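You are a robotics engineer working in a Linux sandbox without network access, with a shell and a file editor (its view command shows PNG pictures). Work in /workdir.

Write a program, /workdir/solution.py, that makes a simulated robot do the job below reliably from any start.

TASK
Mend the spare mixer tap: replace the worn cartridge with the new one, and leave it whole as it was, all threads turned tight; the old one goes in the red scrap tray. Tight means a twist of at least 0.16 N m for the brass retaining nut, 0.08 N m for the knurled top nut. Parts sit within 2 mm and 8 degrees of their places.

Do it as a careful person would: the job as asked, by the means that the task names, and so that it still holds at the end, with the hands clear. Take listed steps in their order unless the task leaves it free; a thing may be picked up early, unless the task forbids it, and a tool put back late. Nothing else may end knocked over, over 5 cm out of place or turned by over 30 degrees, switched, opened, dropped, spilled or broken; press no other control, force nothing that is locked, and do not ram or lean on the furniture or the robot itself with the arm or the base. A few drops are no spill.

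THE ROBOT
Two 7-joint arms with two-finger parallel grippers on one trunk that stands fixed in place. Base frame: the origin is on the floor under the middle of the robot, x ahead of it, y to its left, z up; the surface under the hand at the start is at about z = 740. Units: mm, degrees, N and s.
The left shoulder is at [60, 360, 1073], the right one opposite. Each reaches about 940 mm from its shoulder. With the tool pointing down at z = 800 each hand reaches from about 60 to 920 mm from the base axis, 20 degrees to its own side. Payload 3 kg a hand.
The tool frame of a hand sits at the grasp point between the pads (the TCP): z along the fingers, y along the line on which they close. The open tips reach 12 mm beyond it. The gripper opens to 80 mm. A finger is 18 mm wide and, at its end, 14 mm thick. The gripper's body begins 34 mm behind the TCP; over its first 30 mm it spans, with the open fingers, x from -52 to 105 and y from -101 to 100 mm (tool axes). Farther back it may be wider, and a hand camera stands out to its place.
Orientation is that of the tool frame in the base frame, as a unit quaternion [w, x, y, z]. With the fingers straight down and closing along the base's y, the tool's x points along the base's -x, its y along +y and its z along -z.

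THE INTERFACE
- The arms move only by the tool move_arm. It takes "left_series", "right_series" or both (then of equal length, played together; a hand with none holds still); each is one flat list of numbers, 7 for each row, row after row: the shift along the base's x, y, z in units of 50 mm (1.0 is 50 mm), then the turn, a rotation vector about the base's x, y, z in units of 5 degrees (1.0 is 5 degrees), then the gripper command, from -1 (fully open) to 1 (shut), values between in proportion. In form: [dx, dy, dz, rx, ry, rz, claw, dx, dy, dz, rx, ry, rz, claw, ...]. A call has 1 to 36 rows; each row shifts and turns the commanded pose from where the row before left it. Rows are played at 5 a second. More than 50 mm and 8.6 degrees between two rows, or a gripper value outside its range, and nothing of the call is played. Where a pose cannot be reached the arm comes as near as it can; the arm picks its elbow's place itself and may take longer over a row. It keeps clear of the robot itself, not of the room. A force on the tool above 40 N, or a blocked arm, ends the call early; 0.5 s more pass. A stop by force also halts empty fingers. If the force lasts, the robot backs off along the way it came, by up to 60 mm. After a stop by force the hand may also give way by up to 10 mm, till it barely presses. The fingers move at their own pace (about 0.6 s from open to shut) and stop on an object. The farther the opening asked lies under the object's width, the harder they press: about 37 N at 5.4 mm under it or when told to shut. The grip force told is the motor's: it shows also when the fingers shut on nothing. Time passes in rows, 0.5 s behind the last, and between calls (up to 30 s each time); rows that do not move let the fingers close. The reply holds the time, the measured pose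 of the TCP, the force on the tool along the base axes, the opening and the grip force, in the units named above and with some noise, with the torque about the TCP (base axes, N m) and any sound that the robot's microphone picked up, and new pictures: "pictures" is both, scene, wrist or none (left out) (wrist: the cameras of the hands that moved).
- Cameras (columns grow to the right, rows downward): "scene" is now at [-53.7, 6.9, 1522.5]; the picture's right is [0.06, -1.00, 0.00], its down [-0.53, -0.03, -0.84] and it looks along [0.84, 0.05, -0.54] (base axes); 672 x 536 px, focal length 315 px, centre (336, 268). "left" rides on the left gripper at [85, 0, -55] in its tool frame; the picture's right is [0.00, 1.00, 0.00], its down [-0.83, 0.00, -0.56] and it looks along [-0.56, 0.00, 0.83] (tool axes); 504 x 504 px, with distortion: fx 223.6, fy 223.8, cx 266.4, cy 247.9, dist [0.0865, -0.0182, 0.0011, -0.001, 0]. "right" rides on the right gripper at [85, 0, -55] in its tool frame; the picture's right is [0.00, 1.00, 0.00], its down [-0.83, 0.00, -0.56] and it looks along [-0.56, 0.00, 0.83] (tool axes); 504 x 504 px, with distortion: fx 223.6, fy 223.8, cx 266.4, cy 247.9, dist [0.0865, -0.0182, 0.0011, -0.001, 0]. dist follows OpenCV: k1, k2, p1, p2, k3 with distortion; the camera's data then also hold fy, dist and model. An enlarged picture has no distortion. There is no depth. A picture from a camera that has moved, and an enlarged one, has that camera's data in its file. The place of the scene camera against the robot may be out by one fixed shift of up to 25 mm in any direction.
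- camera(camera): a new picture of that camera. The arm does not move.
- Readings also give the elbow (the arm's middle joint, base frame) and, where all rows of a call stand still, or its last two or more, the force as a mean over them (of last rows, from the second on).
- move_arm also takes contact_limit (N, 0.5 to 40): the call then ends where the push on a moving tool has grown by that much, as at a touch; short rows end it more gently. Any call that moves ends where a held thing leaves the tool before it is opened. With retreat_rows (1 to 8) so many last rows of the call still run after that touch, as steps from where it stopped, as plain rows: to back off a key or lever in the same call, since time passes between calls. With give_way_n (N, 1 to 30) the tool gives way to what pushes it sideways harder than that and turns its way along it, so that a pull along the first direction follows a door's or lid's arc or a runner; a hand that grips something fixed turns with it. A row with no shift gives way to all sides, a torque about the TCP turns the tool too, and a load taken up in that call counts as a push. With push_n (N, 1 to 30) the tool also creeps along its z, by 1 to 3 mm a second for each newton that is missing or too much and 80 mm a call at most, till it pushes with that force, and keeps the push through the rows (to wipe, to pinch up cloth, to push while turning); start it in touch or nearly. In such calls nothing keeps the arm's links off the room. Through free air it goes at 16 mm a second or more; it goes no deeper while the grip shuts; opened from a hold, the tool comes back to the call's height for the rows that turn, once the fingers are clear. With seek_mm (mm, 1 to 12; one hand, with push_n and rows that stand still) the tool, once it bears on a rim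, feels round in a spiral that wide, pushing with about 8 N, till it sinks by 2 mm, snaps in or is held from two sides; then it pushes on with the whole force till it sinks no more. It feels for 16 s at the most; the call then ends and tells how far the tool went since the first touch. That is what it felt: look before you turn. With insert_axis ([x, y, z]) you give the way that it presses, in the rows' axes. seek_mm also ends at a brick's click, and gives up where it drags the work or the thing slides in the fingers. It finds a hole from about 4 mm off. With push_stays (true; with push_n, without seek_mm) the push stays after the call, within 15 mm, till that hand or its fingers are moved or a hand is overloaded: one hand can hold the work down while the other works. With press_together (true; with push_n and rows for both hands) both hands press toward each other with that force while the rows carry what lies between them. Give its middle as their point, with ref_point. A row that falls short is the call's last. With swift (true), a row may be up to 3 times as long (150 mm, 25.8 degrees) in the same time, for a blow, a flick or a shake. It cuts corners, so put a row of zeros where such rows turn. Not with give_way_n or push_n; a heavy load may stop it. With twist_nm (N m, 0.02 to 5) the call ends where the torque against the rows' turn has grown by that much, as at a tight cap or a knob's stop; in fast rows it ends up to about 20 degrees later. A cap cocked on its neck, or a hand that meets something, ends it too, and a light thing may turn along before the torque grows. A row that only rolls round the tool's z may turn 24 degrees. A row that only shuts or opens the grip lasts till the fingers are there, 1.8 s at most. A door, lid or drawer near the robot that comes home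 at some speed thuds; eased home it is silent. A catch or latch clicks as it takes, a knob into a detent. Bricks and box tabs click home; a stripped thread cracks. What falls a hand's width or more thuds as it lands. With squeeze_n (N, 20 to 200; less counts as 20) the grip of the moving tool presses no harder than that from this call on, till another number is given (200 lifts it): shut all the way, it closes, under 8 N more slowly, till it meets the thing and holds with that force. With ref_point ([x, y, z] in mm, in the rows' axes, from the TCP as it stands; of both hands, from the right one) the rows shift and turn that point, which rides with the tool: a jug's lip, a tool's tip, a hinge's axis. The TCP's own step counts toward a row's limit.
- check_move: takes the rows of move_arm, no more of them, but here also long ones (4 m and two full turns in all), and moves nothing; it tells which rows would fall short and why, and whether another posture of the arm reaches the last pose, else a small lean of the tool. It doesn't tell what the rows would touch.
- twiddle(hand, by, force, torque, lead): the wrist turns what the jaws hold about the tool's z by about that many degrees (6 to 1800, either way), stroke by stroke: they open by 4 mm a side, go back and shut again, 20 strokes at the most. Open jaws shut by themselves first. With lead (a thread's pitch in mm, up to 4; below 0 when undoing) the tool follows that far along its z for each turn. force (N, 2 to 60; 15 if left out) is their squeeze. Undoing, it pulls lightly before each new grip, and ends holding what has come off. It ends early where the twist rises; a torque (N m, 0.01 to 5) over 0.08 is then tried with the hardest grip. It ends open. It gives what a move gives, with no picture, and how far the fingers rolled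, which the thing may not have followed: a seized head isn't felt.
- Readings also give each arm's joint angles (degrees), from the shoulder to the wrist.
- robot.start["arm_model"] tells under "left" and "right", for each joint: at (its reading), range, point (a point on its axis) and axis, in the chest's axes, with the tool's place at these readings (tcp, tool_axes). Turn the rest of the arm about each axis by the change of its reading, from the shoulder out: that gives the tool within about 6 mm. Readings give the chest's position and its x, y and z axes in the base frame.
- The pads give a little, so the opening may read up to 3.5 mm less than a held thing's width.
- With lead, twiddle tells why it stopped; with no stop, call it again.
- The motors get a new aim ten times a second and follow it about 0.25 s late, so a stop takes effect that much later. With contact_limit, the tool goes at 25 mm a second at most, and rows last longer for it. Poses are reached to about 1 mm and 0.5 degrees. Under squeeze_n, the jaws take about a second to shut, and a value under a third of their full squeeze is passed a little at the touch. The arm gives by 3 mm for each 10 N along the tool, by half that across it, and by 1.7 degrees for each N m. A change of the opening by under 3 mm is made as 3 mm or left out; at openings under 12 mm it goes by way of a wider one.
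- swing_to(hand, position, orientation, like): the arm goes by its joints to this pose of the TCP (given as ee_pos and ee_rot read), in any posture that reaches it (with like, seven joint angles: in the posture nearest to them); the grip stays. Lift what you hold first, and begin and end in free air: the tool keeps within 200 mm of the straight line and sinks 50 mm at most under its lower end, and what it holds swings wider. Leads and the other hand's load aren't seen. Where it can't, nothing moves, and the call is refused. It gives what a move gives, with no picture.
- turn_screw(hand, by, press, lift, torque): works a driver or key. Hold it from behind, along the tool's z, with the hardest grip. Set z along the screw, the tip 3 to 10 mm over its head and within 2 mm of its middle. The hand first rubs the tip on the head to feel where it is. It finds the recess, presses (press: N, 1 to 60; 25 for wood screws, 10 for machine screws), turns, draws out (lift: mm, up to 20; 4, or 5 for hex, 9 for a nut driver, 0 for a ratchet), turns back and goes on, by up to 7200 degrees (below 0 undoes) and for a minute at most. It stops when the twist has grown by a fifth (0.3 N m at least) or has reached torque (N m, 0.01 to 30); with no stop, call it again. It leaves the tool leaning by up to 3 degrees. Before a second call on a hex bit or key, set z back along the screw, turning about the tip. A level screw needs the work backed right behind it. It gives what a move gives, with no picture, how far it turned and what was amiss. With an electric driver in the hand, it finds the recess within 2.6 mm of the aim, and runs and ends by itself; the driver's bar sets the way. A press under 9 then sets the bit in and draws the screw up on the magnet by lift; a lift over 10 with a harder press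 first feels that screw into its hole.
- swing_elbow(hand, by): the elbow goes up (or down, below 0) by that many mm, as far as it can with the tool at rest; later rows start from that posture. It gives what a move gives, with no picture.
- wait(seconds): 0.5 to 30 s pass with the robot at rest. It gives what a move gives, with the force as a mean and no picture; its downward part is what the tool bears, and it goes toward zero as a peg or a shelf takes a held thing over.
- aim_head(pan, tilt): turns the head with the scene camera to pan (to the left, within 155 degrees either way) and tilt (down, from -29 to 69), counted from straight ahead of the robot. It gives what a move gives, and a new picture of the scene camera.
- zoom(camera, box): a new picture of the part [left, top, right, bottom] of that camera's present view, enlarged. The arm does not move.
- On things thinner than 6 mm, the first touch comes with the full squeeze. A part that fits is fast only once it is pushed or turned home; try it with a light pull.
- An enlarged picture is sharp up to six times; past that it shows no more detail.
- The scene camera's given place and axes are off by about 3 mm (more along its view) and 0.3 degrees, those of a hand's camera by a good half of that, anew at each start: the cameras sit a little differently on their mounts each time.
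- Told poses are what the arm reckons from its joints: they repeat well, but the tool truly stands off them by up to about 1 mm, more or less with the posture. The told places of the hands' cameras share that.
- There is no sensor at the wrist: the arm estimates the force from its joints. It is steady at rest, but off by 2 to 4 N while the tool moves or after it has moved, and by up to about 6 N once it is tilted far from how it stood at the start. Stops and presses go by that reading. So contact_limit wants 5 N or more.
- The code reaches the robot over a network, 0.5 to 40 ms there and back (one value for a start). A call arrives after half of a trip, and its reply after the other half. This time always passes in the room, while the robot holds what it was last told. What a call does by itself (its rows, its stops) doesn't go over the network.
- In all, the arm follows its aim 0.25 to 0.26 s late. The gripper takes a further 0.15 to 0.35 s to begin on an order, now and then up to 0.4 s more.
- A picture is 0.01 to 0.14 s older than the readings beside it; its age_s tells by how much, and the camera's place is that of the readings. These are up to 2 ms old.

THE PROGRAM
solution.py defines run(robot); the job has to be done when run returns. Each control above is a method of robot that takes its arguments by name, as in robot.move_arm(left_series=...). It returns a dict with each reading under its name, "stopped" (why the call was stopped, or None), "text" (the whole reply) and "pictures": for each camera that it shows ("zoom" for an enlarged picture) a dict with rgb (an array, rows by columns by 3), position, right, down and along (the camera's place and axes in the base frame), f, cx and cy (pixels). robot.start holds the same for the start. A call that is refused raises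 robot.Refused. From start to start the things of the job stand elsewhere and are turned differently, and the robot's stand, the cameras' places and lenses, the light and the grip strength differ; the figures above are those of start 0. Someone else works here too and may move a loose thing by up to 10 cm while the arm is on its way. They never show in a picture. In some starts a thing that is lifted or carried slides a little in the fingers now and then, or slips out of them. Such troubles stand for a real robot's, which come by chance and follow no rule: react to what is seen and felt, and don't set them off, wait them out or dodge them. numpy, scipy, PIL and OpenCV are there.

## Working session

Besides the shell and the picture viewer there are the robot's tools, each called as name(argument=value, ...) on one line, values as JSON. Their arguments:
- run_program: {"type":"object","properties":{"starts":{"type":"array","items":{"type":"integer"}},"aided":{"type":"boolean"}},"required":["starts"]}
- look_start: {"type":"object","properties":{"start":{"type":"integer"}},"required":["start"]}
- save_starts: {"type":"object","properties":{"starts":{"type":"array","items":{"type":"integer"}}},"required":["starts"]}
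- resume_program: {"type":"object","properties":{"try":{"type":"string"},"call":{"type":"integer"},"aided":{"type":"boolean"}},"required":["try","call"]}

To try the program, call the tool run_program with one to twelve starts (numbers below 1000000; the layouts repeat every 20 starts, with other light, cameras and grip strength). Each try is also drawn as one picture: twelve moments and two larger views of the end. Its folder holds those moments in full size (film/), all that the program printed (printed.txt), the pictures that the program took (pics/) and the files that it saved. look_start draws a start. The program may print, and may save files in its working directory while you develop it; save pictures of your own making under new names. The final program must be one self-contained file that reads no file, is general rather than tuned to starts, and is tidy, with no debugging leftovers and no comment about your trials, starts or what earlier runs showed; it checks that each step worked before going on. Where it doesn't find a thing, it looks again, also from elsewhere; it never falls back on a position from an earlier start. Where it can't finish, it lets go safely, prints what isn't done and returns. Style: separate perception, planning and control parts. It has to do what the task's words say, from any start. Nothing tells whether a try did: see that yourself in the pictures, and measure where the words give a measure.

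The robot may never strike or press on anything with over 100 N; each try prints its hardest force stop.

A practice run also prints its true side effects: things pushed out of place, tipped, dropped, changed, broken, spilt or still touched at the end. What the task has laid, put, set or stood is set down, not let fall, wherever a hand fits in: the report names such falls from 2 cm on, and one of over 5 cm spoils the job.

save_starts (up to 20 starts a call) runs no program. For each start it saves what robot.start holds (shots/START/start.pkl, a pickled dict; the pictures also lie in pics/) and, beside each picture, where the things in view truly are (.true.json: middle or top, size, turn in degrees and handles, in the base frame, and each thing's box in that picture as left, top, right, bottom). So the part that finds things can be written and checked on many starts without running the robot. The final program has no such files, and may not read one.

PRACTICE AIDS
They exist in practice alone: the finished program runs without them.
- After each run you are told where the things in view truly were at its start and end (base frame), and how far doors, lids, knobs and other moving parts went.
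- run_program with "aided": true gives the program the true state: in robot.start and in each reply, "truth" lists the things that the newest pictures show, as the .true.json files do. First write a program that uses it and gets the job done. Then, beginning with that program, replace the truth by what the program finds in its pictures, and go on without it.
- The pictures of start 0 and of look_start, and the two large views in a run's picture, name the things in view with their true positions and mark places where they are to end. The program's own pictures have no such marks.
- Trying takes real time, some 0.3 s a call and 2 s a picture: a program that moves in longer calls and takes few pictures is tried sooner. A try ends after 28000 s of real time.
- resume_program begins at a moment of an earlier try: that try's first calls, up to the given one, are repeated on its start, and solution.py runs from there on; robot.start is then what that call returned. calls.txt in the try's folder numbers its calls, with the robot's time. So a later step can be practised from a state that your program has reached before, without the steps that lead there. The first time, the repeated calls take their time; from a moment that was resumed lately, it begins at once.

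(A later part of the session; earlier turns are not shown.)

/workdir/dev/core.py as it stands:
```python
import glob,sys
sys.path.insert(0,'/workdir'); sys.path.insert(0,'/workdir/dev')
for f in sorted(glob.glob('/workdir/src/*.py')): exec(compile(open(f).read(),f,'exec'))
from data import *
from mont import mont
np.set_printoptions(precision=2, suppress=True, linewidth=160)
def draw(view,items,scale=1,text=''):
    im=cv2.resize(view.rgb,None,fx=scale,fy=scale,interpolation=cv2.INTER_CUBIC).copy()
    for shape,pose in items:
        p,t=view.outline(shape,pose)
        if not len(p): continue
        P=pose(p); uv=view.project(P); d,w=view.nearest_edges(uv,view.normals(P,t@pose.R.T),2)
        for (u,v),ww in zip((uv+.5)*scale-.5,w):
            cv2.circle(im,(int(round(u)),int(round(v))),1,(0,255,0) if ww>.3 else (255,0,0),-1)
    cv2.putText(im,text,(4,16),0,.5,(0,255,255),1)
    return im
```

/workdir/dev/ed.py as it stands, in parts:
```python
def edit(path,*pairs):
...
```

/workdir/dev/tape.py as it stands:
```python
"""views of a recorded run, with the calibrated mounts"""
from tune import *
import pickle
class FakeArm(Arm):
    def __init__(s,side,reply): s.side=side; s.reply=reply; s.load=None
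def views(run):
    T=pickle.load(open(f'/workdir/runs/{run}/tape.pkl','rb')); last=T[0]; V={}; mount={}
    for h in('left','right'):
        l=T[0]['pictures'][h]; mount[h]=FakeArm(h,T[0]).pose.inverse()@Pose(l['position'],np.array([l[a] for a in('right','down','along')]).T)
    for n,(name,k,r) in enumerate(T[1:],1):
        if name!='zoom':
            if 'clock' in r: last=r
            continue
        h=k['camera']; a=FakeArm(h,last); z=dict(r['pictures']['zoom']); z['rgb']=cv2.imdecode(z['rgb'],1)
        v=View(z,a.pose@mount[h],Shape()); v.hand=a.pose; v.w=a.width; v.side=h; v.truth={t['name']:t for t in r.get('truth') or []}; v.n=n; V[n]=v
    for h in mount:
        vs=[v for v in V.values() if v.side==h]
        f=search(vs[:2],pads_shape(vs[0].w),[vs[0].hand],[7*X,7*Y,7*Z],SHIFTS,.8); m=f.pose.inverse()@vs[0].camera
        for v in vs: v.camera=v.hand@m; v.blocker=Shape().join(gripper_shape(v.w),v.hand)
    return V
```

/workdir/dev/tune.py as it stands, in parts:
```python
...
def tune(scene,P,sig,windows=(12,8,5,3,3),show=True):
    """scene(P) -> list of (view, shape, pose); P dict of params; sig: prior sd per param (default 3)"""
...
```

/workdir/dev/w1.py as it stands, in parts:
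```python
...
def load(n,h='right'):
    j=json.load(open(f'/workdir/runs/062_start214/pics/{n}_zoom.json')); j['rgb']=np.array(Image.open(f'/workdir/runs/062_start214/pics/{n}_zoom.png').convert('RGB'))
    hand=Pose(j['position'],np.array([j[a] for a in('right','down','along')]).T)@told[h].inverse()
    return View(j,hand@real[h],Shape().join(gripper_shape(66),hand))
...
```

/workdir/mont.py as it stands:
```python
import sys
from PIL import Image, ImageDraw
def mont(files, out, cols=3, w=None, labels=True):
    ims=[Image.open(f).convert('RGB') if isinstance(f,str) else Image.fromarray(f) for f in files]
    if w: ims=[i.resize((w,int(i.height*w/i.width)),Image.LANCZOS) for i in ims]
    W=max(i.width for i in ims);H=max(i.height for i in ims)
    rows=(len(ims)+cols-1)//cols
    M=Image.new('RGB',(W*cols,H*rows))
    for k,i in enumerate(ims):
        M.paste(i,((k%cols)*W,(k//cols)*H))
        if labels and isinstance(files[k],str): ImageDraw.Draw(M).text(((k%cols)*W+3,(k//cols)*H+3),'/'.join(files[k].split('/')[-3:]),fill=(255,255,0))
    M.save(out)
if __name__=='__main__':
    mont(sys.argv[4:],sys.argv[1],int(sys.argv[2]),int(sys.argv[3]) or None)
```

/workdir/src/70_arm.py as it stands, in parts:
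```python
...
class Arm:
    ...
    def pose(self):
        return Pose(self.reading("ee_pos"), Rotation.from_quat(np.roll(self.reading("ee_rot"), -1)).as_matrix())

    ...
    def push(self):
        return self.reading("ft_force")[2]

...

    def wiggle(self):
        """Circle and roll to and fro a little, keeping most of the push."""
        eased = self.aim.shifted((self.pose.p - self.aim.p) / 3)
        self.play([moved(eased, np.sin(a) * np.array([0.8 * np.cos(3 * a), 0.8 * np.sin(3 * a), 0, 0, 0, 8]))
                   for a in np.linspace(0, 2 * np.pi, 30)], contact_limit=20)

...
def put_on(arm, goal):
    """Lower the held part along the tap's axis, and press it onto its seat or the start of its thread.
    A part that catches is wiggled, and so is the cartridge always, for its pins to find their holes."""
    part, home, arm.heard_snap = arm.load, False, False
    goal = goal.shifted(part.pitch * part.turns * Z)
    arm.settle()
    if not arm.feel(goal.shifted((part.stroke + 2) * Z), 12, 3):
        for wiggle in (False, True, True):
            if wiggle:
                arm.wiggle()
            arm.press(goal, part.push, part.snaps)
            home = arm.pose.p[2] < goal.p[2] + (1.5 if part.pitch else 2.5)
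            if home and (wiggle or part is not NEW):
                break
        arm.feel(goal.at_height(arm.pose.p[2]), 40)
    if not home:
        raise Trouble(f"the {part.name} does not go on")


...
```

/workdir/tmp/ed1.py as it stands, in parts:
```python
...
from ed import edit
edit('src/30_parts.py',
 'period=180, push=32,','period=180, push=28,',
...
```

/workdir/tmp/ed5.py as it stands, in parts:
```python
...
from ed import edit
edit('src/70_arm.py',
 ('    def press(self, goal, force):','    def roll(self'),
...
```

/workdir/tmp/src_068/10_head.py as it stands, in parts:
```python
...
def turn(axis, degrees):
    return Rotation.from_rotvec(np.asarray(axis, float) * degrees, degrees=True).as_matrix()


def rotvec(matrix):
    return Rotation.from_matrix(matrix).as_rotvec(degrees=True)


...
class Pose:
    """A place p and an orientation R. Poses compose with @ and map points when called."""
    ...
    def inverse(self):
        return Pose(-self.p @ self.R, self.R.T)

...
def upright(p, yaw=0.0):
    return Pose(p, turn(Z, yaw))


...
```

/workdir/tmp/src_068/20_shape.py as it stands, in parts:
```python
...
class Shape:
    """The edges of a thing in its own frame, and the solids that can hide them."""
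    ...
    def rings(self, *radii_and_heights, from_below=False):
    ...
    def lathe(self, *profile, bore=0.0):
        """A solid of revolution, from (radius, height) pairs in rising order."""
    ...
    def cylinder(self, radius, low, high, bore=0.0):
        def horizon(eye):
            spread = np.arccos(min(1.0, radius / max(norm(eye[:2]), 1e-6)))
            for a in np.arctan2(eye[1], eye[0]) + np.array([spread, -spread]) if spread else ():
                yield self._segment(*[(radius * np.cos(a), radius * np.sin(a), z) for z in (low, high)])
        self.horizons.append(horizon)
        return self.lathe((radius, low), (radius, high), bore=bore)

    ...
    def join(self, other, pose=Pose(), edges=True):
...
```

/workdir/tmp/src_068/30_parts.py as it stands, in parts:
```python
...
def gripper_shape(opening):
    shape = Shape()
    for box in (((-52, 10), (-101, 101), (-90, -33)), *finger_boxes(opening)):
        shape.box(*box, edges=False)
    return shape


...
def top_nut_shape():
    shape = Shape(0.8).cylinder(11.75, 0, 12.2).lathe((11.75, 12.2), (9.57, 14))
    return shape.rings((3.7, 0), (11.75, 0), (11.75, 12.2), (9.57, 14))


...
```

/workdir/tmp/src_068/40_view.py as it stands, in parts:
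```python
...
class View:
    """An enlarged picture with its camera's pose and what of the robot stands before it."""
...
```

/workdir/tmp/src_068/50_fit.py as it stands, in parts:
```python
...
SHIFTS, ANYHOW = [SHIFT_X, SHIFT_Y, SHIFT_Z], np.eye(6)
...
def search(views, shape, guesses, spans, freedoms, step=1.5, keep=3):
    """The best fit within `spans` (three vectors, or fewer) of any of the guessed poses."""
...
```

run_program(starts=[405,400])

```text
start 405: the program ran to its end; ended at 628 s after 381 calls; force stops 0; side effects: none; picture: runs/070_start405/film.png
truly, at the start (base frame, mm): spare mixer tap middle [804.0, 115.0, 795.0], turned -92.0 degrees; new cartridge middle [819.0, 381.0, 777.0], turned -89.0 degrees; tap lever middle [783.0, 115.0, 888.0], turned -92.0 degrees; dome cover middle [815.0, 114.0, 868.0], turned -92.0 degrees; knurled top nut middle [815.0, 114.0, 898.0], turned -92.0 degrees; red scrap tray top [830.0, -185.0, 735.0], turned -83.0 degrees; scrap tray middle [830.0, -185.0, 743.0], turned -83.0 degrees
truly, at the end (base frame, mm): spare mixer tap middle [804.0, 115.0, 795.0], turned -92.0 degrees; new cartridge middle [815.0, 115.0, 858.0], turned -88.0 degrees; tap lever middle [783.0, 116.0, 888.0], turned -91.0 degrees; dome cover middle [815.0, 115.0, 868.0], turned -85.0 degrees; knurled top nut middle [815.0, 115.0, 898.0], turned -84.0 degrees; worn cartridge middle [811.0, -225.0, 776.0], turned -87.0 degrees; red scrap tray top [830.0, -185.0, 735.0], turned -83.0 degrees
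Setback: the left arm was stopped in row 9 (left hand): the held thing left the tool; the commanded pose is now the measured one
The tap is mended, and the worn cartridge is in the scrap tray.

start 400: the program ran to its end; ended at 612 s after 356 calls; force stops 0; side effects: none; picture: runs/070_start400/film.png
truly, at the start (base frame, mm): spare mixer tap middle [813.0, 119.0, 796.0], turned -93.0 degrees; new cartridge middle [839.0, 378.0, 778.0], turned -93.0 degrees; tap lever middle [792.0, 120.0, 889.0], turned -93.0 degrees; dome cover middle [824.0, 118.0, 869.0], turned -93.0 degrees; knurled top nut middle [824.0, 118.0, 899.0], turned -93.0 degrees; red scrap tray top [823.0, -185.0, 736.0], turned -68.0 degrees; scrap tray middle [823.0, -185.0, 744.0], turned -68.0 degrees
truly, at the end (base frame, mm): spare mixer tap middle [814.0, 119.0, 796.0], turned -93.0 degrees; new cartridge middle [825.0, 118.0, 859.0], turned -90.0 degrees; tap lever middle [792.0, 120.0, 889.0], turned -93.0 degrees; dome cover middle [825.0, 118.0, 869.0], turned -93.0 degrees; knurled top nut middle [825.0, 118.0, 899.0], turned -96.0 degrees; worn cartridge middle [817.0, -177.0, 776.0], turned -125.0 degrees; red scrap tray top [823.0, -185.0, 736.0], turned -68.0 degrees
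The tap is mended, and the worn cartridge is in the scrap tray.
```

```bash
cd /workdir; cat > dev/puts.py <<'E'
import glob,re,numpy as np,sys,collections
np.set_printoptions(precision=2,suppress=True,linewidth=150)
R=collections.defaultdict(list)
def nums(l): return [float(x) for x in re.findall(r'-?\d+\.?\d*',l)]
for f in sorted(g for a in sys.argv[1:] for g in glob.glob(f'runs/{a}*/log.txt')):
    L=open(f).read().split('\n'); part=None
    for i,l in enumerate(L):
        if l.startswith('> install'): part=l[10:]
        if '= held' in l: h=nums(l)
        if '= put' in l:
            j=i-1; zs=[]
            while 'contact_limit' in L[j]:
                m=re.search(r't [\d.]+ \[(.*?)\].*F \[(.*?)\]',L[j]); zs.append((np.array(nums(m[1])),'n30' in L[j])); j-=1
            a=np.array(nums(l)); g=zs[0][0]-a
            if len(zs)>2: R[part].append(np.r_[h[:3],h[4],a,(zs[-2][0]-g)[:2],sum(w for _,w in zs)])
for p,r in R.items():
    r=np.array(r); print(p,len(r),'held xyz, lean | put xyz | first press step xy | wiggles\n',np.median(r,0),r[:,-1].mean(),'\n',r.std(0),'corr',np.corrcoef(r[:,0],r[:,4])[0,1])
E
python3 dev/puts.py 05 06 07; grep -n -B6 -A22 '^!' runs/070_start405/log.txt | cut -c1-240; grep -A32 'install top nut' runs/070_start405/log.txt | cut -c1-200
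```

```text
new cartridge 76 held xyz, lean | put xyz | first press step xy | wiggles
 [-0.52  0.01 55.32 -0.41 -0.39 -0.01 -0.63 -0.12 -0.01  1.  ] 1.0 
 [0.56 0.15 0.62 0.26 0.53 0.33 0.99 0.39 0.34 0.  ] corr 0.05390225818608191
brass nut 76 held xyz, lean | put xyz | first press step xy | wiggles
 [ 0.28  0.03 19.31  0.1  -0.21 -0.06  4.59 -0.04  0.05  0.  ] 0.02631578947368421 
 [0.32 0.06 0.87 0.22 0.25 0.25 0.5  0.29 0.36 0.23] corr 0.20224234212624356
dome cover 85 held xyz, lean | put xyz | first press step xy | wiggles
 [ 0.06  0.03 13.37 -0.17  0.2  -0.02 -0.2  -0.01 -0.09  0.  ] 0.0 
 [0.39 0.04 0.3  0.5  0.27 0.24 0.39 0.33 0.27 0.  ] corr -0.14691108267552375
lever 80 held xyz, lean | put xyz | first press step xy | wiggles
 [ 0.33  0.03 13.66 -0.11 -0.06 -0.03  0.35 -0.03 -0.02  0.  ] 0.025 
 [0.33 0.05 0.38 0.65 0.3  0.25 0.82 0.33 0.27 0.22] corr -0.035664770329796855
top nut 79 held xyz, lean | put xyz | first press step xy | wiggles
 [-0.66  0.05 15.68 -0.53  0.7  -0.06  2.55 -0.07 -0.06  0.  ] 0.379746835443038 
 [0.41 0.06 0.42 0.29 0.39 0.26 0.46 0.33 0.39 0.49] corr -0.00574483178006364
199-   = grip left [818.76 380.57 791.02] yaw 0.7 tilt 0.0 spin, lean [0. 0.] open 44.8
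200-  173 move l n2  t 301.6 [818.1 380.4 837.3] yaw 0.3 tilt 0.3 q7 -4.9 F [-0.3, -1.6, 1.4] Tz 0.06 w 44.9 g 0.0 
201-  174 wait l n0  t 302.6 [818.2 380.4 837.4] yaw 0.3 tilt 0.3 q7 -4.9 F [-0.3, -1.7, 1.5] Tz 0.06 w 44.9 g 0.1 
202-  175 move l n12 {'contact_limit': 10} t 305.5 [818.5 380.6 790.6] yaw 0.9 tilt 0.3 q7 -4.5 F [-0.6, -2.6, 1.7] Tz -0.04 w 44.9 g 0.1 
203-  176 move l n1 {'squeeze_n': 200} t 306.8 [818.4 380.7 790.4] yaw 0.9 tilt 0.3 q7 -4.5 F [-0.3, -2.0, 1.9] Tz -0.04 w 24.8 g 35.9 
204-  177 move l n13 {'contact_limit': 15} t 308.8 [818.7 380.6 802.4] yaw 1.0 tilt 0.3 q7 -4.5 F [-1.9, -1.2, -0.3] Tz -0.06 w 8.2 g 35.7 ['stopped in row 9 (left hand): the held thing left the tool; the commanded pose is now the measured 
205:! pick_up new cartridge  the left arm was stopped in row 9 (left hand): the held thing left the tool; the commanded pose is now the measured one
206-> free_hands 
207-  178 move r n1  t 310.0 [ 419.7 -420.6 1089.7] yaw 0.2 tilt 0.3 q7 -7.5 F [1.8, 1.0, -0.9] Tz -0.19 w 79.5 g 0.0 
208-  179 move l n6  t 311.7 [818.7 380.6 802.3] yaw 0.9 tilt 0.3 q7 -4.5 F [-1.7, -1.0, 0.2] Tz -0.07 w 11.6 g 0.1 
209-  180 move l n4  t 313.2 [818.8 380.7 837.5] yaw 0.5 tilt 0.4 q7 -4.9 F [-0.3, -3.0, 1.9] Tz 0.03 w 27.4 g 0.1 
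210-> install new cartridge
211-> pick_up new cartridge 
212-   = grip left [818.76 380.57 791.02] yaw 0.7 tilt 0.0 spin, lean [0. 0.] open 44.8
213-  182 move l n3  t 315.1 [818.8 380.8 850.2] yaw 0.5 tilt 0.3 q7 -4.8 F [-2.2, -1.5, -0.4] Tz -0.04 w 66.3 g 0.1 
214-  183 wait l n0  t 316.1 [818.8 380.8 849.9] yaw 0.5 tilt 0.3 q7 -4.8 F [-2.3, -1.6, -0.2] Tz -0.01 w 66.3 g 0.0 
215-    #184 fit_part<measure_loose score 0.75 [818.9  380.48 735.71] yaw 1.1 tilt 0.0 (1 guesses 0.1s)
216-   = grip left [818.9  380.48 791.21] yaw 1.1 tilt 0.0 spin, lean [0. 0.] open 44.8
217-  186 move l n2  t 317.6 [818.8 380.6 838.4] yaw 1.0 tilt 0.2 q7 -4.3 F [0.8, -1.4, 0.3] Tz 0.0 w 44.6 g 0.1 
218-  187 wait l n0  t 318.7 [818.7 380.7 837.8] yaw 1.0 tilt 0.3 q7 -4.3 F [1.1, -1.3, -0.1] Tz 0.0 w 44.6 g 0.1 
219-  188 move l n12 {'contact_limit': 10} t 321.6 [819.  380.  791.2] yaw 1.0 tilt 0.3 q7 -4.3 F [0.6, -2.0, 2.9] Tz 0.0 w 44.6 g 0.1 
220-  189 move l n1 {'squeeze_n': 200} t 323.4 [818.9 380.4 790.5] yaw 1.0 tilt 0.2 q7 -4.4 F [1.0, -1.5, 1.8] Tz 0.02 w 24.8 g 36.3 
221-  190 move l n13 {'contact_limit': 15} t 326.6 [818.7 380.5 812.7] yaw 1.0 tilt 0.2 q7 -4.3 F [-0.7, -1.8, -1.7] Tz 0.09 w 24.8 g 36.1 
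222-  191 move l n13  t 329.7 [806.7 117.9 933.6] yaw -1.9 tilt 0.3 q7 14.5 F [-0.2, -2.5, 1.0] Tz -0.09 w 24.8 g 35.8 
223-  192 wait l n0  t 330.7 [806.4 117.7 933.3] yaw -1.9 tilt 0.4 q7 14.5 F [0.4, -2.1, 1.1] Tz -0.06 w 24.8 g 36.3 
224-    #193 measure_stand<find_tap score 0.75 [815.43 114.5  730.4 ] yaw -1.9 tilt 0.0 (1 guesses 0.1s)
225-    #194 held_pose<check_load score 0.73 [807.96 117.39 877.99] yaw -3.8 tilt 0.7 (1 guesses 0.1s)
226-   = held new cartridge [-1.24 -0.15 55.32] [-0.12 -0.29 -1.83]
227-  195 move l n1  t 331.7 [814.4 114.5 933.9] yaw -0.3 tilt 0.3 q7 16.1 F [-1.2, -3.2, 1.0] Tz -0.03 w 24.8 g 36.4 
> install top nut
> pick_up top nut 
   = grip left [619.51 240.65 744.75] yaw -2.3 tilt 0.0 spin, lean [0. 0.] open 42.6
  333 move l n8  t 520.5 [619.6 241.  776.2] yaw -1.9 tilt 0.1 q7 8.4 F [-0.8, -1.1, -0.2] Tz -0.01 w 66.3 g 0.1 
  334 wait l n0  t 521.5 [619.7 240.8 775. ] yaw -1.9 tilt 0.0 q7 8.4 F [-0.5, -1.5, -0.4] Tz 0.03 w 66.3 g 0.1 
    #335 fit_part<measure_loose score 0.88 [617.53 240.41 729.59] yaw -1.9 tilt 0.0 (1 guesses 0.1s)
   = grip left [617.53 240.41 745.09] yaw -1.9 tilt 0.0 spin, lean [0. 0.] open 42.6
  337 move l n2  t 523.3 [617.3 240.4 764.3] yaw -1.9 tilt 0.1 q7 8.6 F [-0.4, -2.4, 1.8] Tz 0.01 w 42.2 g 0.0 
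  338 wait l n0  t 524.3 [617.2 240.7 764.2] yaw -2.1 tilt 0.1 q7 8.4 F [-0.2, -2.6, 1.6] Tz 0.07 w 42.2 g 0.0 
  339 move l n5 {'contact_limit': 10} t 525.8 [618.4 240.1 745.3] yaw -2.1 tilt 0.1 q7 8.4 F [-0.9, -1.8, 2.4] Tz -0.05 w 42.2 g 0.1 
  340 move l n1 {'squeeze_n': 200} t 527.4 [618.4 240.1 745.4] yaw -2.1 tilt 0.1 q7 8.4 F [-0.9, -1.8, 2.5] Tz -0.03 w 22.4 g 35.8 
  341 move l n13 {'contact_limit': 15} t 530.6 [618.  240.5 766.9] yaw -2.1 tilt 0.1 q7 8.5 F [0.5, -1.6, 1.3] Tz 0.02 w 22.4 g 36.4 
  342 move l n14  t 533.9 [805.8 117.2 934.4] yaw -2.1 tilt 0.1 q7 15.9 F [0.0, -1.1, 1.3] Tz -0.02 w 22.4 g 36.0 
  343 wait l n0  t 534.9 [805.9 118.1 934.4] yaw -2.1 tilt 0.1 q7 15.8 F [0.9, -2.1, 1.3] Tz -0.1 w 22.4 g 35.8 
    #344 measure_stand<find_tap score 0.67 [815.76 114.82 729.32] yaw -1.9 tilt 0.0 (1 guesses 0.2s)
    #345 held_pose<check_load score 0.87 [806.07 118.14 918.28] yaw -1.9 tilt 0.7 (1 guesses 0.1s)
   = held top nut [-0.2   0.05 16.12] [ 0.   -0.82  0.19]
  346 move l n1  t 536.0 [815.3 114.4 934.5] yaw -2.1 tilt 0.1 q7 15.9 F [0.4, -0.6, 2.1] Tz -0.06 w 22.4 g 35.5 
  347 wait l n0  t 537.0 [815.3 114.8 934.2] yaw -2.1 tilt 0.1 q7 15.9 F [0.7, -0.4, 1.9] Tz -0.08 w 22.4 g 36.5 
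  348 move l n6 {'contact_limit': 12} t 538.8 [815.1 114.6 916.9] yaw -2.1 tilt 0.1 q7 15.9 F [0.5, -1.9, 4.1] Tz 0.08 w 22.4 g 36.2 
  349 move l n1 {'contact_limit': 20} t 539.5 [815.4 114.7 914.6] yaw -2.1 tilt 0.0 q7 15.9 F [0.4, -0.9, 4.6] Tz 0.1 w 22.4 g 36.2 
  350 move l n1 {'contact_limit': 20} t 540.2 [815.4 114.5 912.6] yaw -2.1 tilt 0.0 q7 15.9 F [1.4, -1.1, 4.5] Tz 0.1 w 22.4 g 35.8 
  351 move l n1 {'contact_limit': 20} t 540.9 [815.4 114.5 912.6] yaw -1.9 tilt 0.3 q7 15.9 F [2.7, -0.9, 8.8] Tz 0.07 w 22.4 g 36.3 
  352 move l n30 {'contact_limit': 20} t 547.5 [815.5 114.2 909.3] yaw -1.9 tilt 0.4 q7 16.2 F [5.1, -5.7, -2.0] Tz -0.03 w 22.4 g 35.9 
  353 move l n1 {'contact_limit': 20} t 548.2 [815.5 114.2 909.2] yaw -1.9 tilt 0.5 q7 16.1 F [4.4, -5.3, 0.3] Tz -0.06 w 22.4 g 36.4 
  354 move l n1 {'contact_limit': 20} t 548.9 [815.4 114.2 909.2] yaw -1.9 tilt 0.6 q7 16.1 F [2.8, -4.6, 4.8] Tz -0.05 w 22.4 g 35.6 
  355 move l n1 {'contact_limit': 40} t 549.6 [815.5 114.2 909.2] yaw -1.9 tilt 0.5 q7 16.1 F [3.9, -5.3, 0.8] Tz -0.06 w 22.4 g 35.8 
   = put [ 0.44 -0.49  2.54]
  356 move l n6 {'squeeze_n': 200} t 553.0 [815.1 114.4 909. ] yaw 58.1 tilt 0.0 q7 73.6 F [-1.3, -1.0, 1.1] Tz -0.07 w 22.1 g 35.7 
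  357 move l n12 {'twist_nm': 0.5} t 556.0 [814.9 114.5 908.4] yaw 147.5 tilt 0.0 q7 -186.4 F [-1.2, -3.0, 3.4] Tz -0.03 w 22.1 g 35.7 
  358 move l n14 {'squeeze_n': 200} t 560.5 [815.3 114.4 908.2] yaw 27.7 tilt 0.2 q7 44.2 F [1.3, -6.0, 1.4] Tz -0.02 w 22.1 g 36.5 
  359 move l n11 {'twist_nm': 0.5} t 563.3 [815.  114.4 907.8] yaw 146.3 tilt 0.3 q7 -187.5 F [-0.5, -3.4, 3.4] Tz -0.02 w 22.1 g 36.3 
  360 move l n14 {'squeeze_n': 200} t 567.8 [815.9 114.4 908.7] yaw 26.3 tilt 0.2 q7 42.8 F [-1.4, -3.4, 1.5] Tz 0.01 w 22.4 g 36.1 
```

```bash
cd /workdir; cat > dev/k1.py <<'E'
import sys; sys.path.insert(0,'/workdir/dev')
from tape import *
import re,glob
def nums(l): return [float(x) for x in re.findall(r'-?\d+\.?\d*',l)]
def nut(r,t,h1,h2):
    return Shape(0.8).cylinder(r, 0, h1).lathe((r, h1), (t, h2)).rings((3.7, 0), (r, 0), (r, h1), (t, h2))
M=[nut(11.75,9.57,12.2,14),nut(11.65,9.48,12.1,13.9),nut(11.65,9.48,12.2,14),nut(11.6,9.45,12.05,13.85)]
out={'held':[],'loose':[]}
for d in sorted(glob.glob('/workdir/runs/06[45]*'))+glob.glob('/workdir/runs/070*'):
    run=d.split('/')[-1]; L=open(d+'/log.txt').read().split('> install top nut')
    if len(L)<2: continue
    tapz=nums([l for l in L[0].split('\n') if '= seat' in l][-1].split('tap')[1])[2]
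    V=views(run)
    for l in L[1].split('\n'):
        if 'held_pose<' in l or 'measure_loose' in l:
            a=nums(l); v=V[int(a[0])]; g=upright(a[2:5],v.hand.yaw); row=[]
            for m in M:
                if 'held' in l:
                    f=search([v],m,[g],[2*X,2*Z],SHIFTS+[np.r_[0,0,0,v.hand.R[:,1]]],1.0); q=v.hand.inverse()@f.pose; row.append([f.score,q.p[0],q.p[2],rotvec(turn(Y,180)@q.R)[1]])
                else:
                    f=search([v],m,[g],[2*X,2*Y,2*Z],SHIFTS,1.0); row.append([f.score,f.pose.p[0]-g.p[0],f.pose.p[2]-tapz,0])
            out['held' if 'held' in l else 'loose'].append(row)
for k,r in out.items(): print(k,len(r),'\n',np.c_[np.median(r,0),np.std(r,0)])
E
python3 dev/k1.py
```

```text
held 25 
 [[ 0.85 -0.62 15.71 -0.56  0.03  0.37  0.33  0.25]
 [ 0.85  0.12 15.1  -0.6   0.02  0.38  0.34  0.25]
 [ 0.84 -0.13 15.34 -0.77  0.02  0.38  0.35  0.27]
 [ 0.84  0.45 14.87 -0.54  0.03  0.37  0.34  0.25]]
loose 25 
 [[ 0.88  0.   -0.05  0.    0.02  0.1   0.35  0.  ]
 [ 0.87 -0.71  0.79  0.    0.02  0.09  0.33  0.  ]
 [ 0.88 -0.65  0.6   0.    0.02  0.15  0.34  0.  ]
 [ 0.88 -1.04  1.13  0.    0.02  0.13  0.36  0.  ]]
```

```bash
cd /workdir; cat > dev/k2.py <<'E'
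import glob,re,numpy as np,sys,collections
np.set_printoptions(precision=2,suppress=True,linewidth=150)
def nums(l): return [float(x) for x in re.findall(r'-?\d+\.?\d*',l)]
R=collections.defaultdict(list)
for f in sorted(g for a in ('06','07') for g in glob.glob(f'runs/{a}*/log.txt')):
    L=open(f).read().split('\n'); st=None; e=None
    for i,l in enumerate(L):
        if re.match('> (install|remove|scrap|recheck)',l): st=l[2:]; e=None
        if 'measure_loose' in l: loose=np.array(nums(l)[2:5]); e=0
        m=re.search(r't [\d.]+ \[(.*?)\].*F \[(.*?)\]',l)
        if m: pos=np.array(nums(m[1])); F=np.array(nums(m[2]))
        if m and "'contact_limit': 12" in l: F0=F
        if 'squeeze' in l and e is not None and np.isscalar(e): e=(loose-pos)*[-1,1,-1]
        if '= held' in l and e is not None and not np.isscalar(e): R['expected | held-expected '+st].append(np.r_[e,nums(l)[:3]-e]); e=None
        elif '= held' in l and 'install' not in st: R['held '+st].append(nums(l)[:3])
        if '= seat' in l: R['seat '+st].append(nums(l)[:3])
        if '= put' in l: R['dF '+st].append(F-F0)
for k in sorted(R): print(k,len(R[k]),np.median(R[k],0),np.std(R[k],0))
E
python3 dev/k2.py
```

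```text
Traceback (most recent call last):
  File "/workdir/dev/k2.py", line 14, in <module>
    if '= held' in l and e is not None and not np.isscalar(e): R['expected | held-expected '+st].append(np.r_[e,nums(l)[:3]-e]); e=None
                                                                 ~~~~~~~~~~~~~~~~~~~~~~~~~~~^~~
TypeError: can only concatenate str (not "NoneType") to str
```

```bash
cd /workdir; sed -i "s/st=None; e=None/st='-'; e=None/" dev/k2.py; python3 dev/k2.py
```

```text
dF install brass nut 50 [ 0.25 -0.3   1.05] [1.97 1.3  1.75]
dF install dome cover 60 [-0.55 -0.05  0.4 ] [2.62 1.47 1.64]
dF install lever 53 [0.  0.1 1.1] [1.35 1.2  1.81]
dF install new cartridge 51 [-1.8  0.8  0.8] [2.17 1.39 2.27]
dF install top nut 53 [ 3.4 -0.7 -0.1] [2.32 1.36 1.22]
expected | held-expected - 39 [ 0.01 -0.08 54.92  2.01  1.   -2.95] [13.99 18.94 18.44 17.08 18.84 10.85]
expected | held-expected install brass nut 52 [ 0.04  0.08 19.43  0.23 -0.02 -0.16] [0.43 0.34 0.93 0.95 0.35 0.69]
expected | held-expected install dome cover 69 [ 0.14  0.05 13.45  0.03 -0.03 -0.13] [0.31 0.32 5.32 0.24 0.33 0.22]
expected | held-expected install lever 65 [ 0.14 -0.06 13.67  0.14  0.08 -0.15] [0.34 0.42 5.73 0.43 0.41 0.31]
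expected | held-expected install new cartridge 50 [-0.19  0.01 55.25 -0.47 -0.05  0.1 ] [0.52 0.52 0.49 0.29 0.51 0.58]
expected | held-expected install top nut 53 [ 0.05  0.08 15.49 -0.75  0.    0.25] [0.31 0.28 4.27 0.29 0.3  0.26]
expected | held-expected remove dome cover 10 [-0.07 -0.03 13.67  0.08  0.08 -0.4 ] [0.19 0.35 0.24 0.21 0.36 0.2 ]
expected | held-expected scrap worn cartridge 8 [-0.68 -0.5  54.66  0.09  0.08  0.19] [16.74  2.17 14.69  2.97  2.38  2.19]
held - 43 [ 3.2   0.   51.31] [9.85 0.98 4.78]
held remove brass nut 51 [ 0.22  0.02 19.05] [0.72 0.06 1.15]
held remove dome cover 70 [-0.06  0.03 12.84] [0.52 0.05 4.9 ]
held remove lever 57 [-0.16  0.04 13.59] [0.45 0.05 0.46]
held remove top nut 61 [-1.66  0.02 16.03] [0.53 0.04 0.49]
held scrap worn cartridge 49 [-0.38  0.04 55.15] [0.38 0.13 0.37]
seat install brass nut 50 [ -0.14  -0.01 123.07] [0.13 0.07 0.14]
seat install dome cover 60 [  0.25  -0.02 128.06] [0.13 0.09 0.18]
seat install lever 53 [  0.41   0.17 148.28] [0.27 0.18 0.25]
seat install new cartridge 52 [-0.11  0.05 86.91] [0.29 0.19 1.55]
seat install top nut 48 [  0.14  -0.01 161.09] [0.27 0.19 0.3 ]
seat recheck lever 44 [ -0.08  -0.06 147.37] [0.21 0.19 0.25]
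seat remove brass nut 53 [ -0.15  -0.01 123.32] [0.14 0.11 1.05]
seat remove dome cover 60 [  0.33  -0.04 128.16] [0.22 0.16 0.22]
seat remove lever 61 [  0.61   0.02 147.68] [0.31 0.29 0.36]
seat remove top nut 61 [  0.44  -0.13 160.67] [0.38 0.38 0.34]
seat scrap worn cartridge 50 [-0.11 -0.01 86.44] [0.11 0.11 0.67]
```

```bash
cd /workdir; sed -n 30,60p dev/tune.py; cat > dev/k3.py <<'E'
import sys; sys.path.insert(0,'/workdir/dev')
from tape import *
import re,glob
def nums(l): return [float(x) for x in re.findall(r'-?\d+\.?\d*',l)]
def pack(v): return dict(pic=dict(f=v.f,cx=v.centre[0]+.5,cy=v.centre[1]+.5,rgb=v.rgb),cam=(v.camera.p,v.camera.R),hand=(v.hand.p,v.hand.R),w=v.w)
out=[]
for d in sorted(glob.glob('/workdir/runs/06[045]*'))+glob.glob('/workdir/runs/070*'):
    run=d.split('/')[-1]; L=open(d+'/log.txt').read().split('> install top nut')
    if len(L)!=2: continue
    tapz=nums([l for l in L[0].split('\n') if '= seat' in l][-1].split('tap')[1])[2]
    V=views(run); T=pickle.load(open(d+'/tape.pkl','rb')); c=dict(run=run,table=tapz)
    for l in L[1].split('\n'):
        a=nums(l)
        if 'measure_loose' in l: c['loose']=pack(V[int(a[0])]); c['p']=a[2:5]
        if 'held_pose<' in l: c['held']=pack(V[int(a[0])])
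        if 'squeeze' in l and 'grasp' not in c: g=FakeArm('left' if ' l n' in l else 'right',T[int(a[0])][2]).pose; c['grasp']=(g.p,g.R)
    out.append(c)
pickle.dump(out,open('/workdir/tmp/nuts.pkl','wb')); print(len(out))
E
python3 dev/k3.py; python3 mont.py tmp/m.png 2 900 runs/070_start405/o345*.jpg runs/070_start405/o335*.jpg
```

```text
        for k in range(len(x)):
            y=x.copy(); y[k]+=.02; Tape.mode='play'; Tape.i=0; uv=np.vstack([b[1] for b in proj(y)]); Tape.mode=None
            J.append(((uv-uv0)*N).sum(1)/.02)
        J=np.array(J).T; ww=wt/(1+(2.5*d/w)**2)*0.1
        x=x+np.linalg.solve(J.T@(J*ww[:,None])+np.diag(1/sd**2),J.T@(d*ww)-(x-x0)/sd**2)
    R=dict(zip(names,x))
    if show: print({k:builtins.round(float(v),2) for k,v in R.items()}, 'rms',np.sqrt((wt*d*d).sum()/wt.sum()).round(2),'inl',(wt*(abs(d)<1.5)).mean().round(2))
    return R
def showscene(items,out='/workdir/tmp/m.png',cols=4,scale=1,w=None):
    mont([draw(v,[(s,p)],scale) for v,s,p in items],out,cols,w)
def toolpose(v,mount=None):
    mount=mount or Pose([85.3,0.1,-54.45],np.array([[0,1,0],[-.827,0,-.5622],[-.5622,0,.827]]).T)
    return v.camera@mount.inverse()
37
```

View /workdir/tmp/m.png

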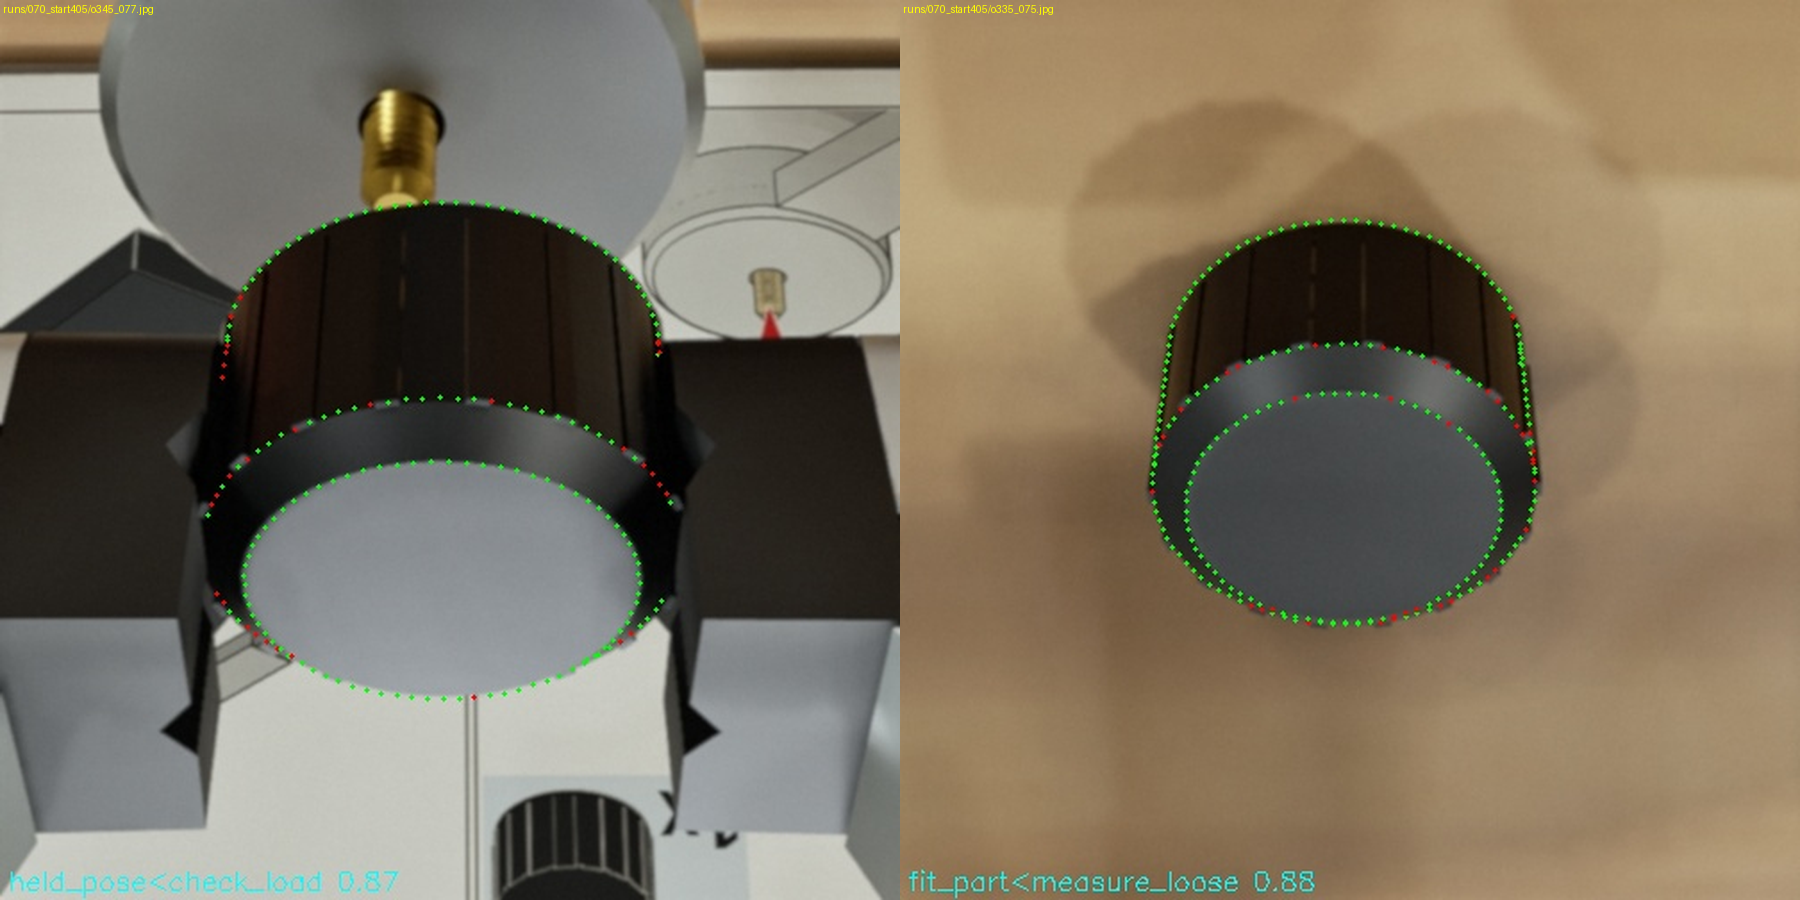

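```bash
cd /workdir; cat > dev/k4.py <<'E'
import sys; sys.path.insert(0,'/workdir/dev')
from tape import *
C=pickle.load(open('/workdir/tmp/nuts.pkl','rb'))
def V(v):
    w=View(v['pic'],Pose(*v['cam']),Shape().join(gripper_shape(v['w']),Pose(*v['hand']))); w.hand=Pose(*v['hand']); return w
for c in C: c['L'],c['H']=V(c['loose']),V(c['held']); c['G']=Pose(*c['grasp'])
def nut(P): return Shape(0.8).cylinder(P['rs'], P.get('h0',0), P['h1']).lathe((P['rs'], P['h1']), (P['rt'], P['h2'])).rings((3.7, 0), (P['rb'], 0), (P['rs'], P['h1']), (P['rt'], P['h2']))
def evaluate(m):
    r=[]
    for c in C:
        g=upright(c['p']); f=search([c['L']],m,[g],[2*X,2*Y,2*Z],SHIFTS,1.0); e=c['G'].inverse()@f.pose; v=c['H']
        h=search([v],m,[v.hand@e],[2*X,2*Z],SHIFTS+[np.r_[0,0,0,v.hand.R[:,1]]],1.0); q=v.hand.inverse()@h.pose
        r.append([f.score,f.pose.p[0]-c['p'][0],f.pose.p[2]-c['table'],h.score,q.p[0],q.p[2],*(q.p-e.p)[::2],rotvec(q.R@e.R.T)[1]])
    print('loose score dx z | held score x z dx dz dlean\n',np.median(r,0),'\n',np.std(r,0))
if len(sys.argv)>1:
    for a in sys.argv[1:]: evaluate(nut(dict(zip('rs rb rt h0 h1 h2'.split(),eval(a)))))
else:
    P=dict(rs=11.75,rb=11.7,rt=9.57,h1=12.2,h2=14); evaluate(nut(dict(P,rb=11.75)))
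    for S in (C[0::4],C[1::4],C[2::4]):
        Q=dict(P)
        for i,c in enumerate(S): Q.update({f'x{i}':c['p'][0],f'y{i}':c['p'][1],f'z{i}':0,f'u{i}':0,f'v{i}':0,f'w{i}':0})
        def scene(P):
            m=nut(dict(P,h0=1)); out=[]
            for i,c in enumerate(S):
                g=upright([P[f'x{i}'],P[f'y{i}'],c['table']+P[f'z{i}']]); e=c['G'].inverse()@g; e.p=e.p*[1,0,1]+[P[f'u{i}'],P[f'v{i}'],P[f'w{i}']]
                out+=[(c['L'],m,g),(c['H'],m,c['H'].hand@e)]
            return out
        R=tune(scene,Q,{k:{'z':.4,'u':.15,'v':.2,'w':.15}.get(k[0],3) for k in Q},show=False); print({k:round(float(R[k]),2) for k in P},[round(np.mean([R[f'{a}{i}'] for i in range(len(S))]),2) for a in 'zuw'])
    evaluate(nut(dict(R,h0=1)))
E
python3 dev/k4.py
```

```text
loose score dx z | held score x z dx dz dlean
 [ 0.87 -0.01 -0.06  0.84 -0.6  15.68 -0.77  0.25 -0.59] 
 [0.02 0.09 0.34 0.03 0.36 0.32 0.23 0.21 0.25]
{'rs': 11.81, 'rb': 11.77, 'rt': 9.6, 'h1': 12.06, 'h2': 13.61} [np.float64(0.17), np.float64(-0.04), np.float64(-0.08)]
{'rs': 11.77, 'rb': 11.71, 'rt': 9.58, 'h1': 12.13, 'h2': 13.67} [np.float64(0.3), np.float64(-0.1), np.float64(-0.13)]
{'rs': 11.76, 'rb': 11.75, 'rt': 9.55, 'h1': 12.05, 'h2': 13.6} [np.float64(0.38), np.float64(-0.13), np.float64(-0.17)]
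loose score dx z | held score x z dx dz dlean
 [ 0.87 -0.27  0.44  0.85  0.32 14.78 -0.12 -0.05 -0.09] 
 [0.02 0.12 0.28 0.03 0.35 0.33 0.17 0.2  0.17]
```

```bash
cd /workdir; python3 dev/k4.py 11.75,11.75,9.57,0,12.1,13.7 11.78,11.78,9.58,0,12.1,13.65  11.8,11.8,9.6,0,12.1,13.6; cat > dev/k5.py <<'E'
import sys; sys.path.insert(0,'/workdir/dev')
from tape import *
import re,glob
def nums(l): return [float(x) for x in re.findall(r'-?\d+\.?\d*',l)]
def nut(r,t,h1,h2):
    return Shape(0.8).cylinder(r, 0, h1).lathe((r, h1), (t, h2)).rings((3.7, 0), (r, 0), (r, h1), (t, h2))
M=[nut(11.75,9.57,12.2,14),nut(11.75,9.57,12.1,13.7),nut(11.78,9.58,12.1,13.65),nut(11.8,9.6,12.1,13.6)]
out=[]
for d in sorted(glob.glob('/workdir/runs/06[4]*')):
    run=d.split('/')[-1]; L=open(d+'/log.txt').read().split('\n'); V=views(run)
    for l,n in zip(L,L[1:]):
        if '= seat top nut' in n:
            a=nums(l); v=V[int(a[0])]; g=upright(a[2:5],v.hand.yaw)
            out.append([np.r_[f.score,f.pose.p-g.p] for f in (search([v],m,[g],[2*X,2*Y,2*Z],SHIFTS,1.0) for m in M)])
print(np.c_[np.median(out,0),np.std(out,0)])
E
python3 dev/k5.py
```

```text
loose score dx z | held score x z dx dz dlean
 [ 0.86 -0.19  0.27  0.85  0.11 15.01 -0.26  0.02 -0.18] 
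 [0.02 0.11 0.28 0.03 0.35 0.33 0.18 0.2  0.18]
loose score dx z | held score x z dx dz dlean
 [ 0.86 -0.05  0.16  0.84  0.05 15.01 -0.18 -0.09 -0.16] 
 [0.02 0.12 0.28 0.03 0.35 0.33 0.18 0.2  0.17]
loose score dx z | held score x z dx dz dlean
 [ 0.86  0.05  0.06  0.84  0.06 14.98 -0.08 -0.2  -0.07] 
 [0.02 0.13 0.28 0.03 0.35 0.33 0.17 0.21 0.16]
[[ 0.8   0.14 -0.   -0.12  0.02  0.17  0.03  0.15]
 [ 0.8   0.12 -0.    0.08  0.03  0.15  0.03  0.15]
 [ 0.79  0.24 -0.01 -0.05  0.02  0.17  0.03  0.16]
 [ 0.79  0.39 -0.01 -0.16  0.02  0.16  0.04  0.15]]
```

```bash
cd /workdir; python3 - <<'E'
import sys; sys.path.insert(0,'dev')
from ed import edit
edit('src/30_parts.py','''    shape = Shape(0.8).cylinder(11.75, 0, 12.2).lathe((11.75, 12.2), (9.57, 14))
    return shape.rings((3.7, 0), (11.75, 0), (11.75, 12.2), (9.57, 14))
''','''    shape = Shape(0.8).cylinder(11.77, 0, 12.1).lathe((11.77, 12.1), (9.57, 13.65))
    return shape.rings((3.7, 0), (11.77, 0), (11.77, 12.1), (9.57, 13.65))
''')
edit('src/70_arm.py','''    def wiggle(self):
        """Circle and roll to and fro a little, keeping most of the push."""''','''    def wiggle(self, radius):
        """Circle within a radius and roll to and fro a little, keeping most of the push."""''',
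'[0.8 * np.cos(3 * a), 0.8 * np.sin(3 * a), 0, 0, 0, 8]','[radius * np.cos(3 * a), radius * np.sin(3 * a), 0, 0, 0, 8]',
'''        for wiggle in (False, True, True):
            if wiggle:
                arm.wiggle()
''','''        for wiggle in (0, 0.8, 1.6):
            if wiggle:
                arm.wiggle(wiggle)
''')
E
./build.sh dev; cat runs/069_start400/calls.txt | awk '{print $4}' | uniq -c | awk '{printf "%s×%s ",$1,$2}' | cut -c1200-2400; python3 mont.py tmp/m.png 6 320 $(ls runs/069_start400/pics/*zoom.png | sed -n '34,57p')
```

```text
2009 solution.py
oom 1×check_move 4×move_arm 1×check_move 1×move_arm 1×wait 1×zoom 1×check_move 1×move_arm 1×wait 4×move_arm 1×wait 2×zoom 1×move_arm 1×wait 22×move_arm 1×wait 2×zoom 1×check_move 1×move_arm 1×wait 1×zoom 1×check_move 1×move_arm 1×wait 4×move_arm 1×wait 2×zoom 1×move_arm 1×wait 15×move_arm 1×wait 2×zoom 1×check_move 1×move_arm 1×wait 1×zoom 1×check_move 1×move_arm 1×wait 4×move_arm 1×wait 2×zoom 1×move_arm 1×wait 13×move_arm 1×wait 2×zoom 1×check_move 1×move_arm 1×wait 1×zoom 1×check_move 1×move_arm 1×wait 4×move_arm 1×wait 2×zoom 1×move_arm 1×wait 22×move_arm 1×twiddle 5×move_arm 1×wait 2×zoom 1×move_arm 1×wait 2×zoom 1×move_arm 
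```

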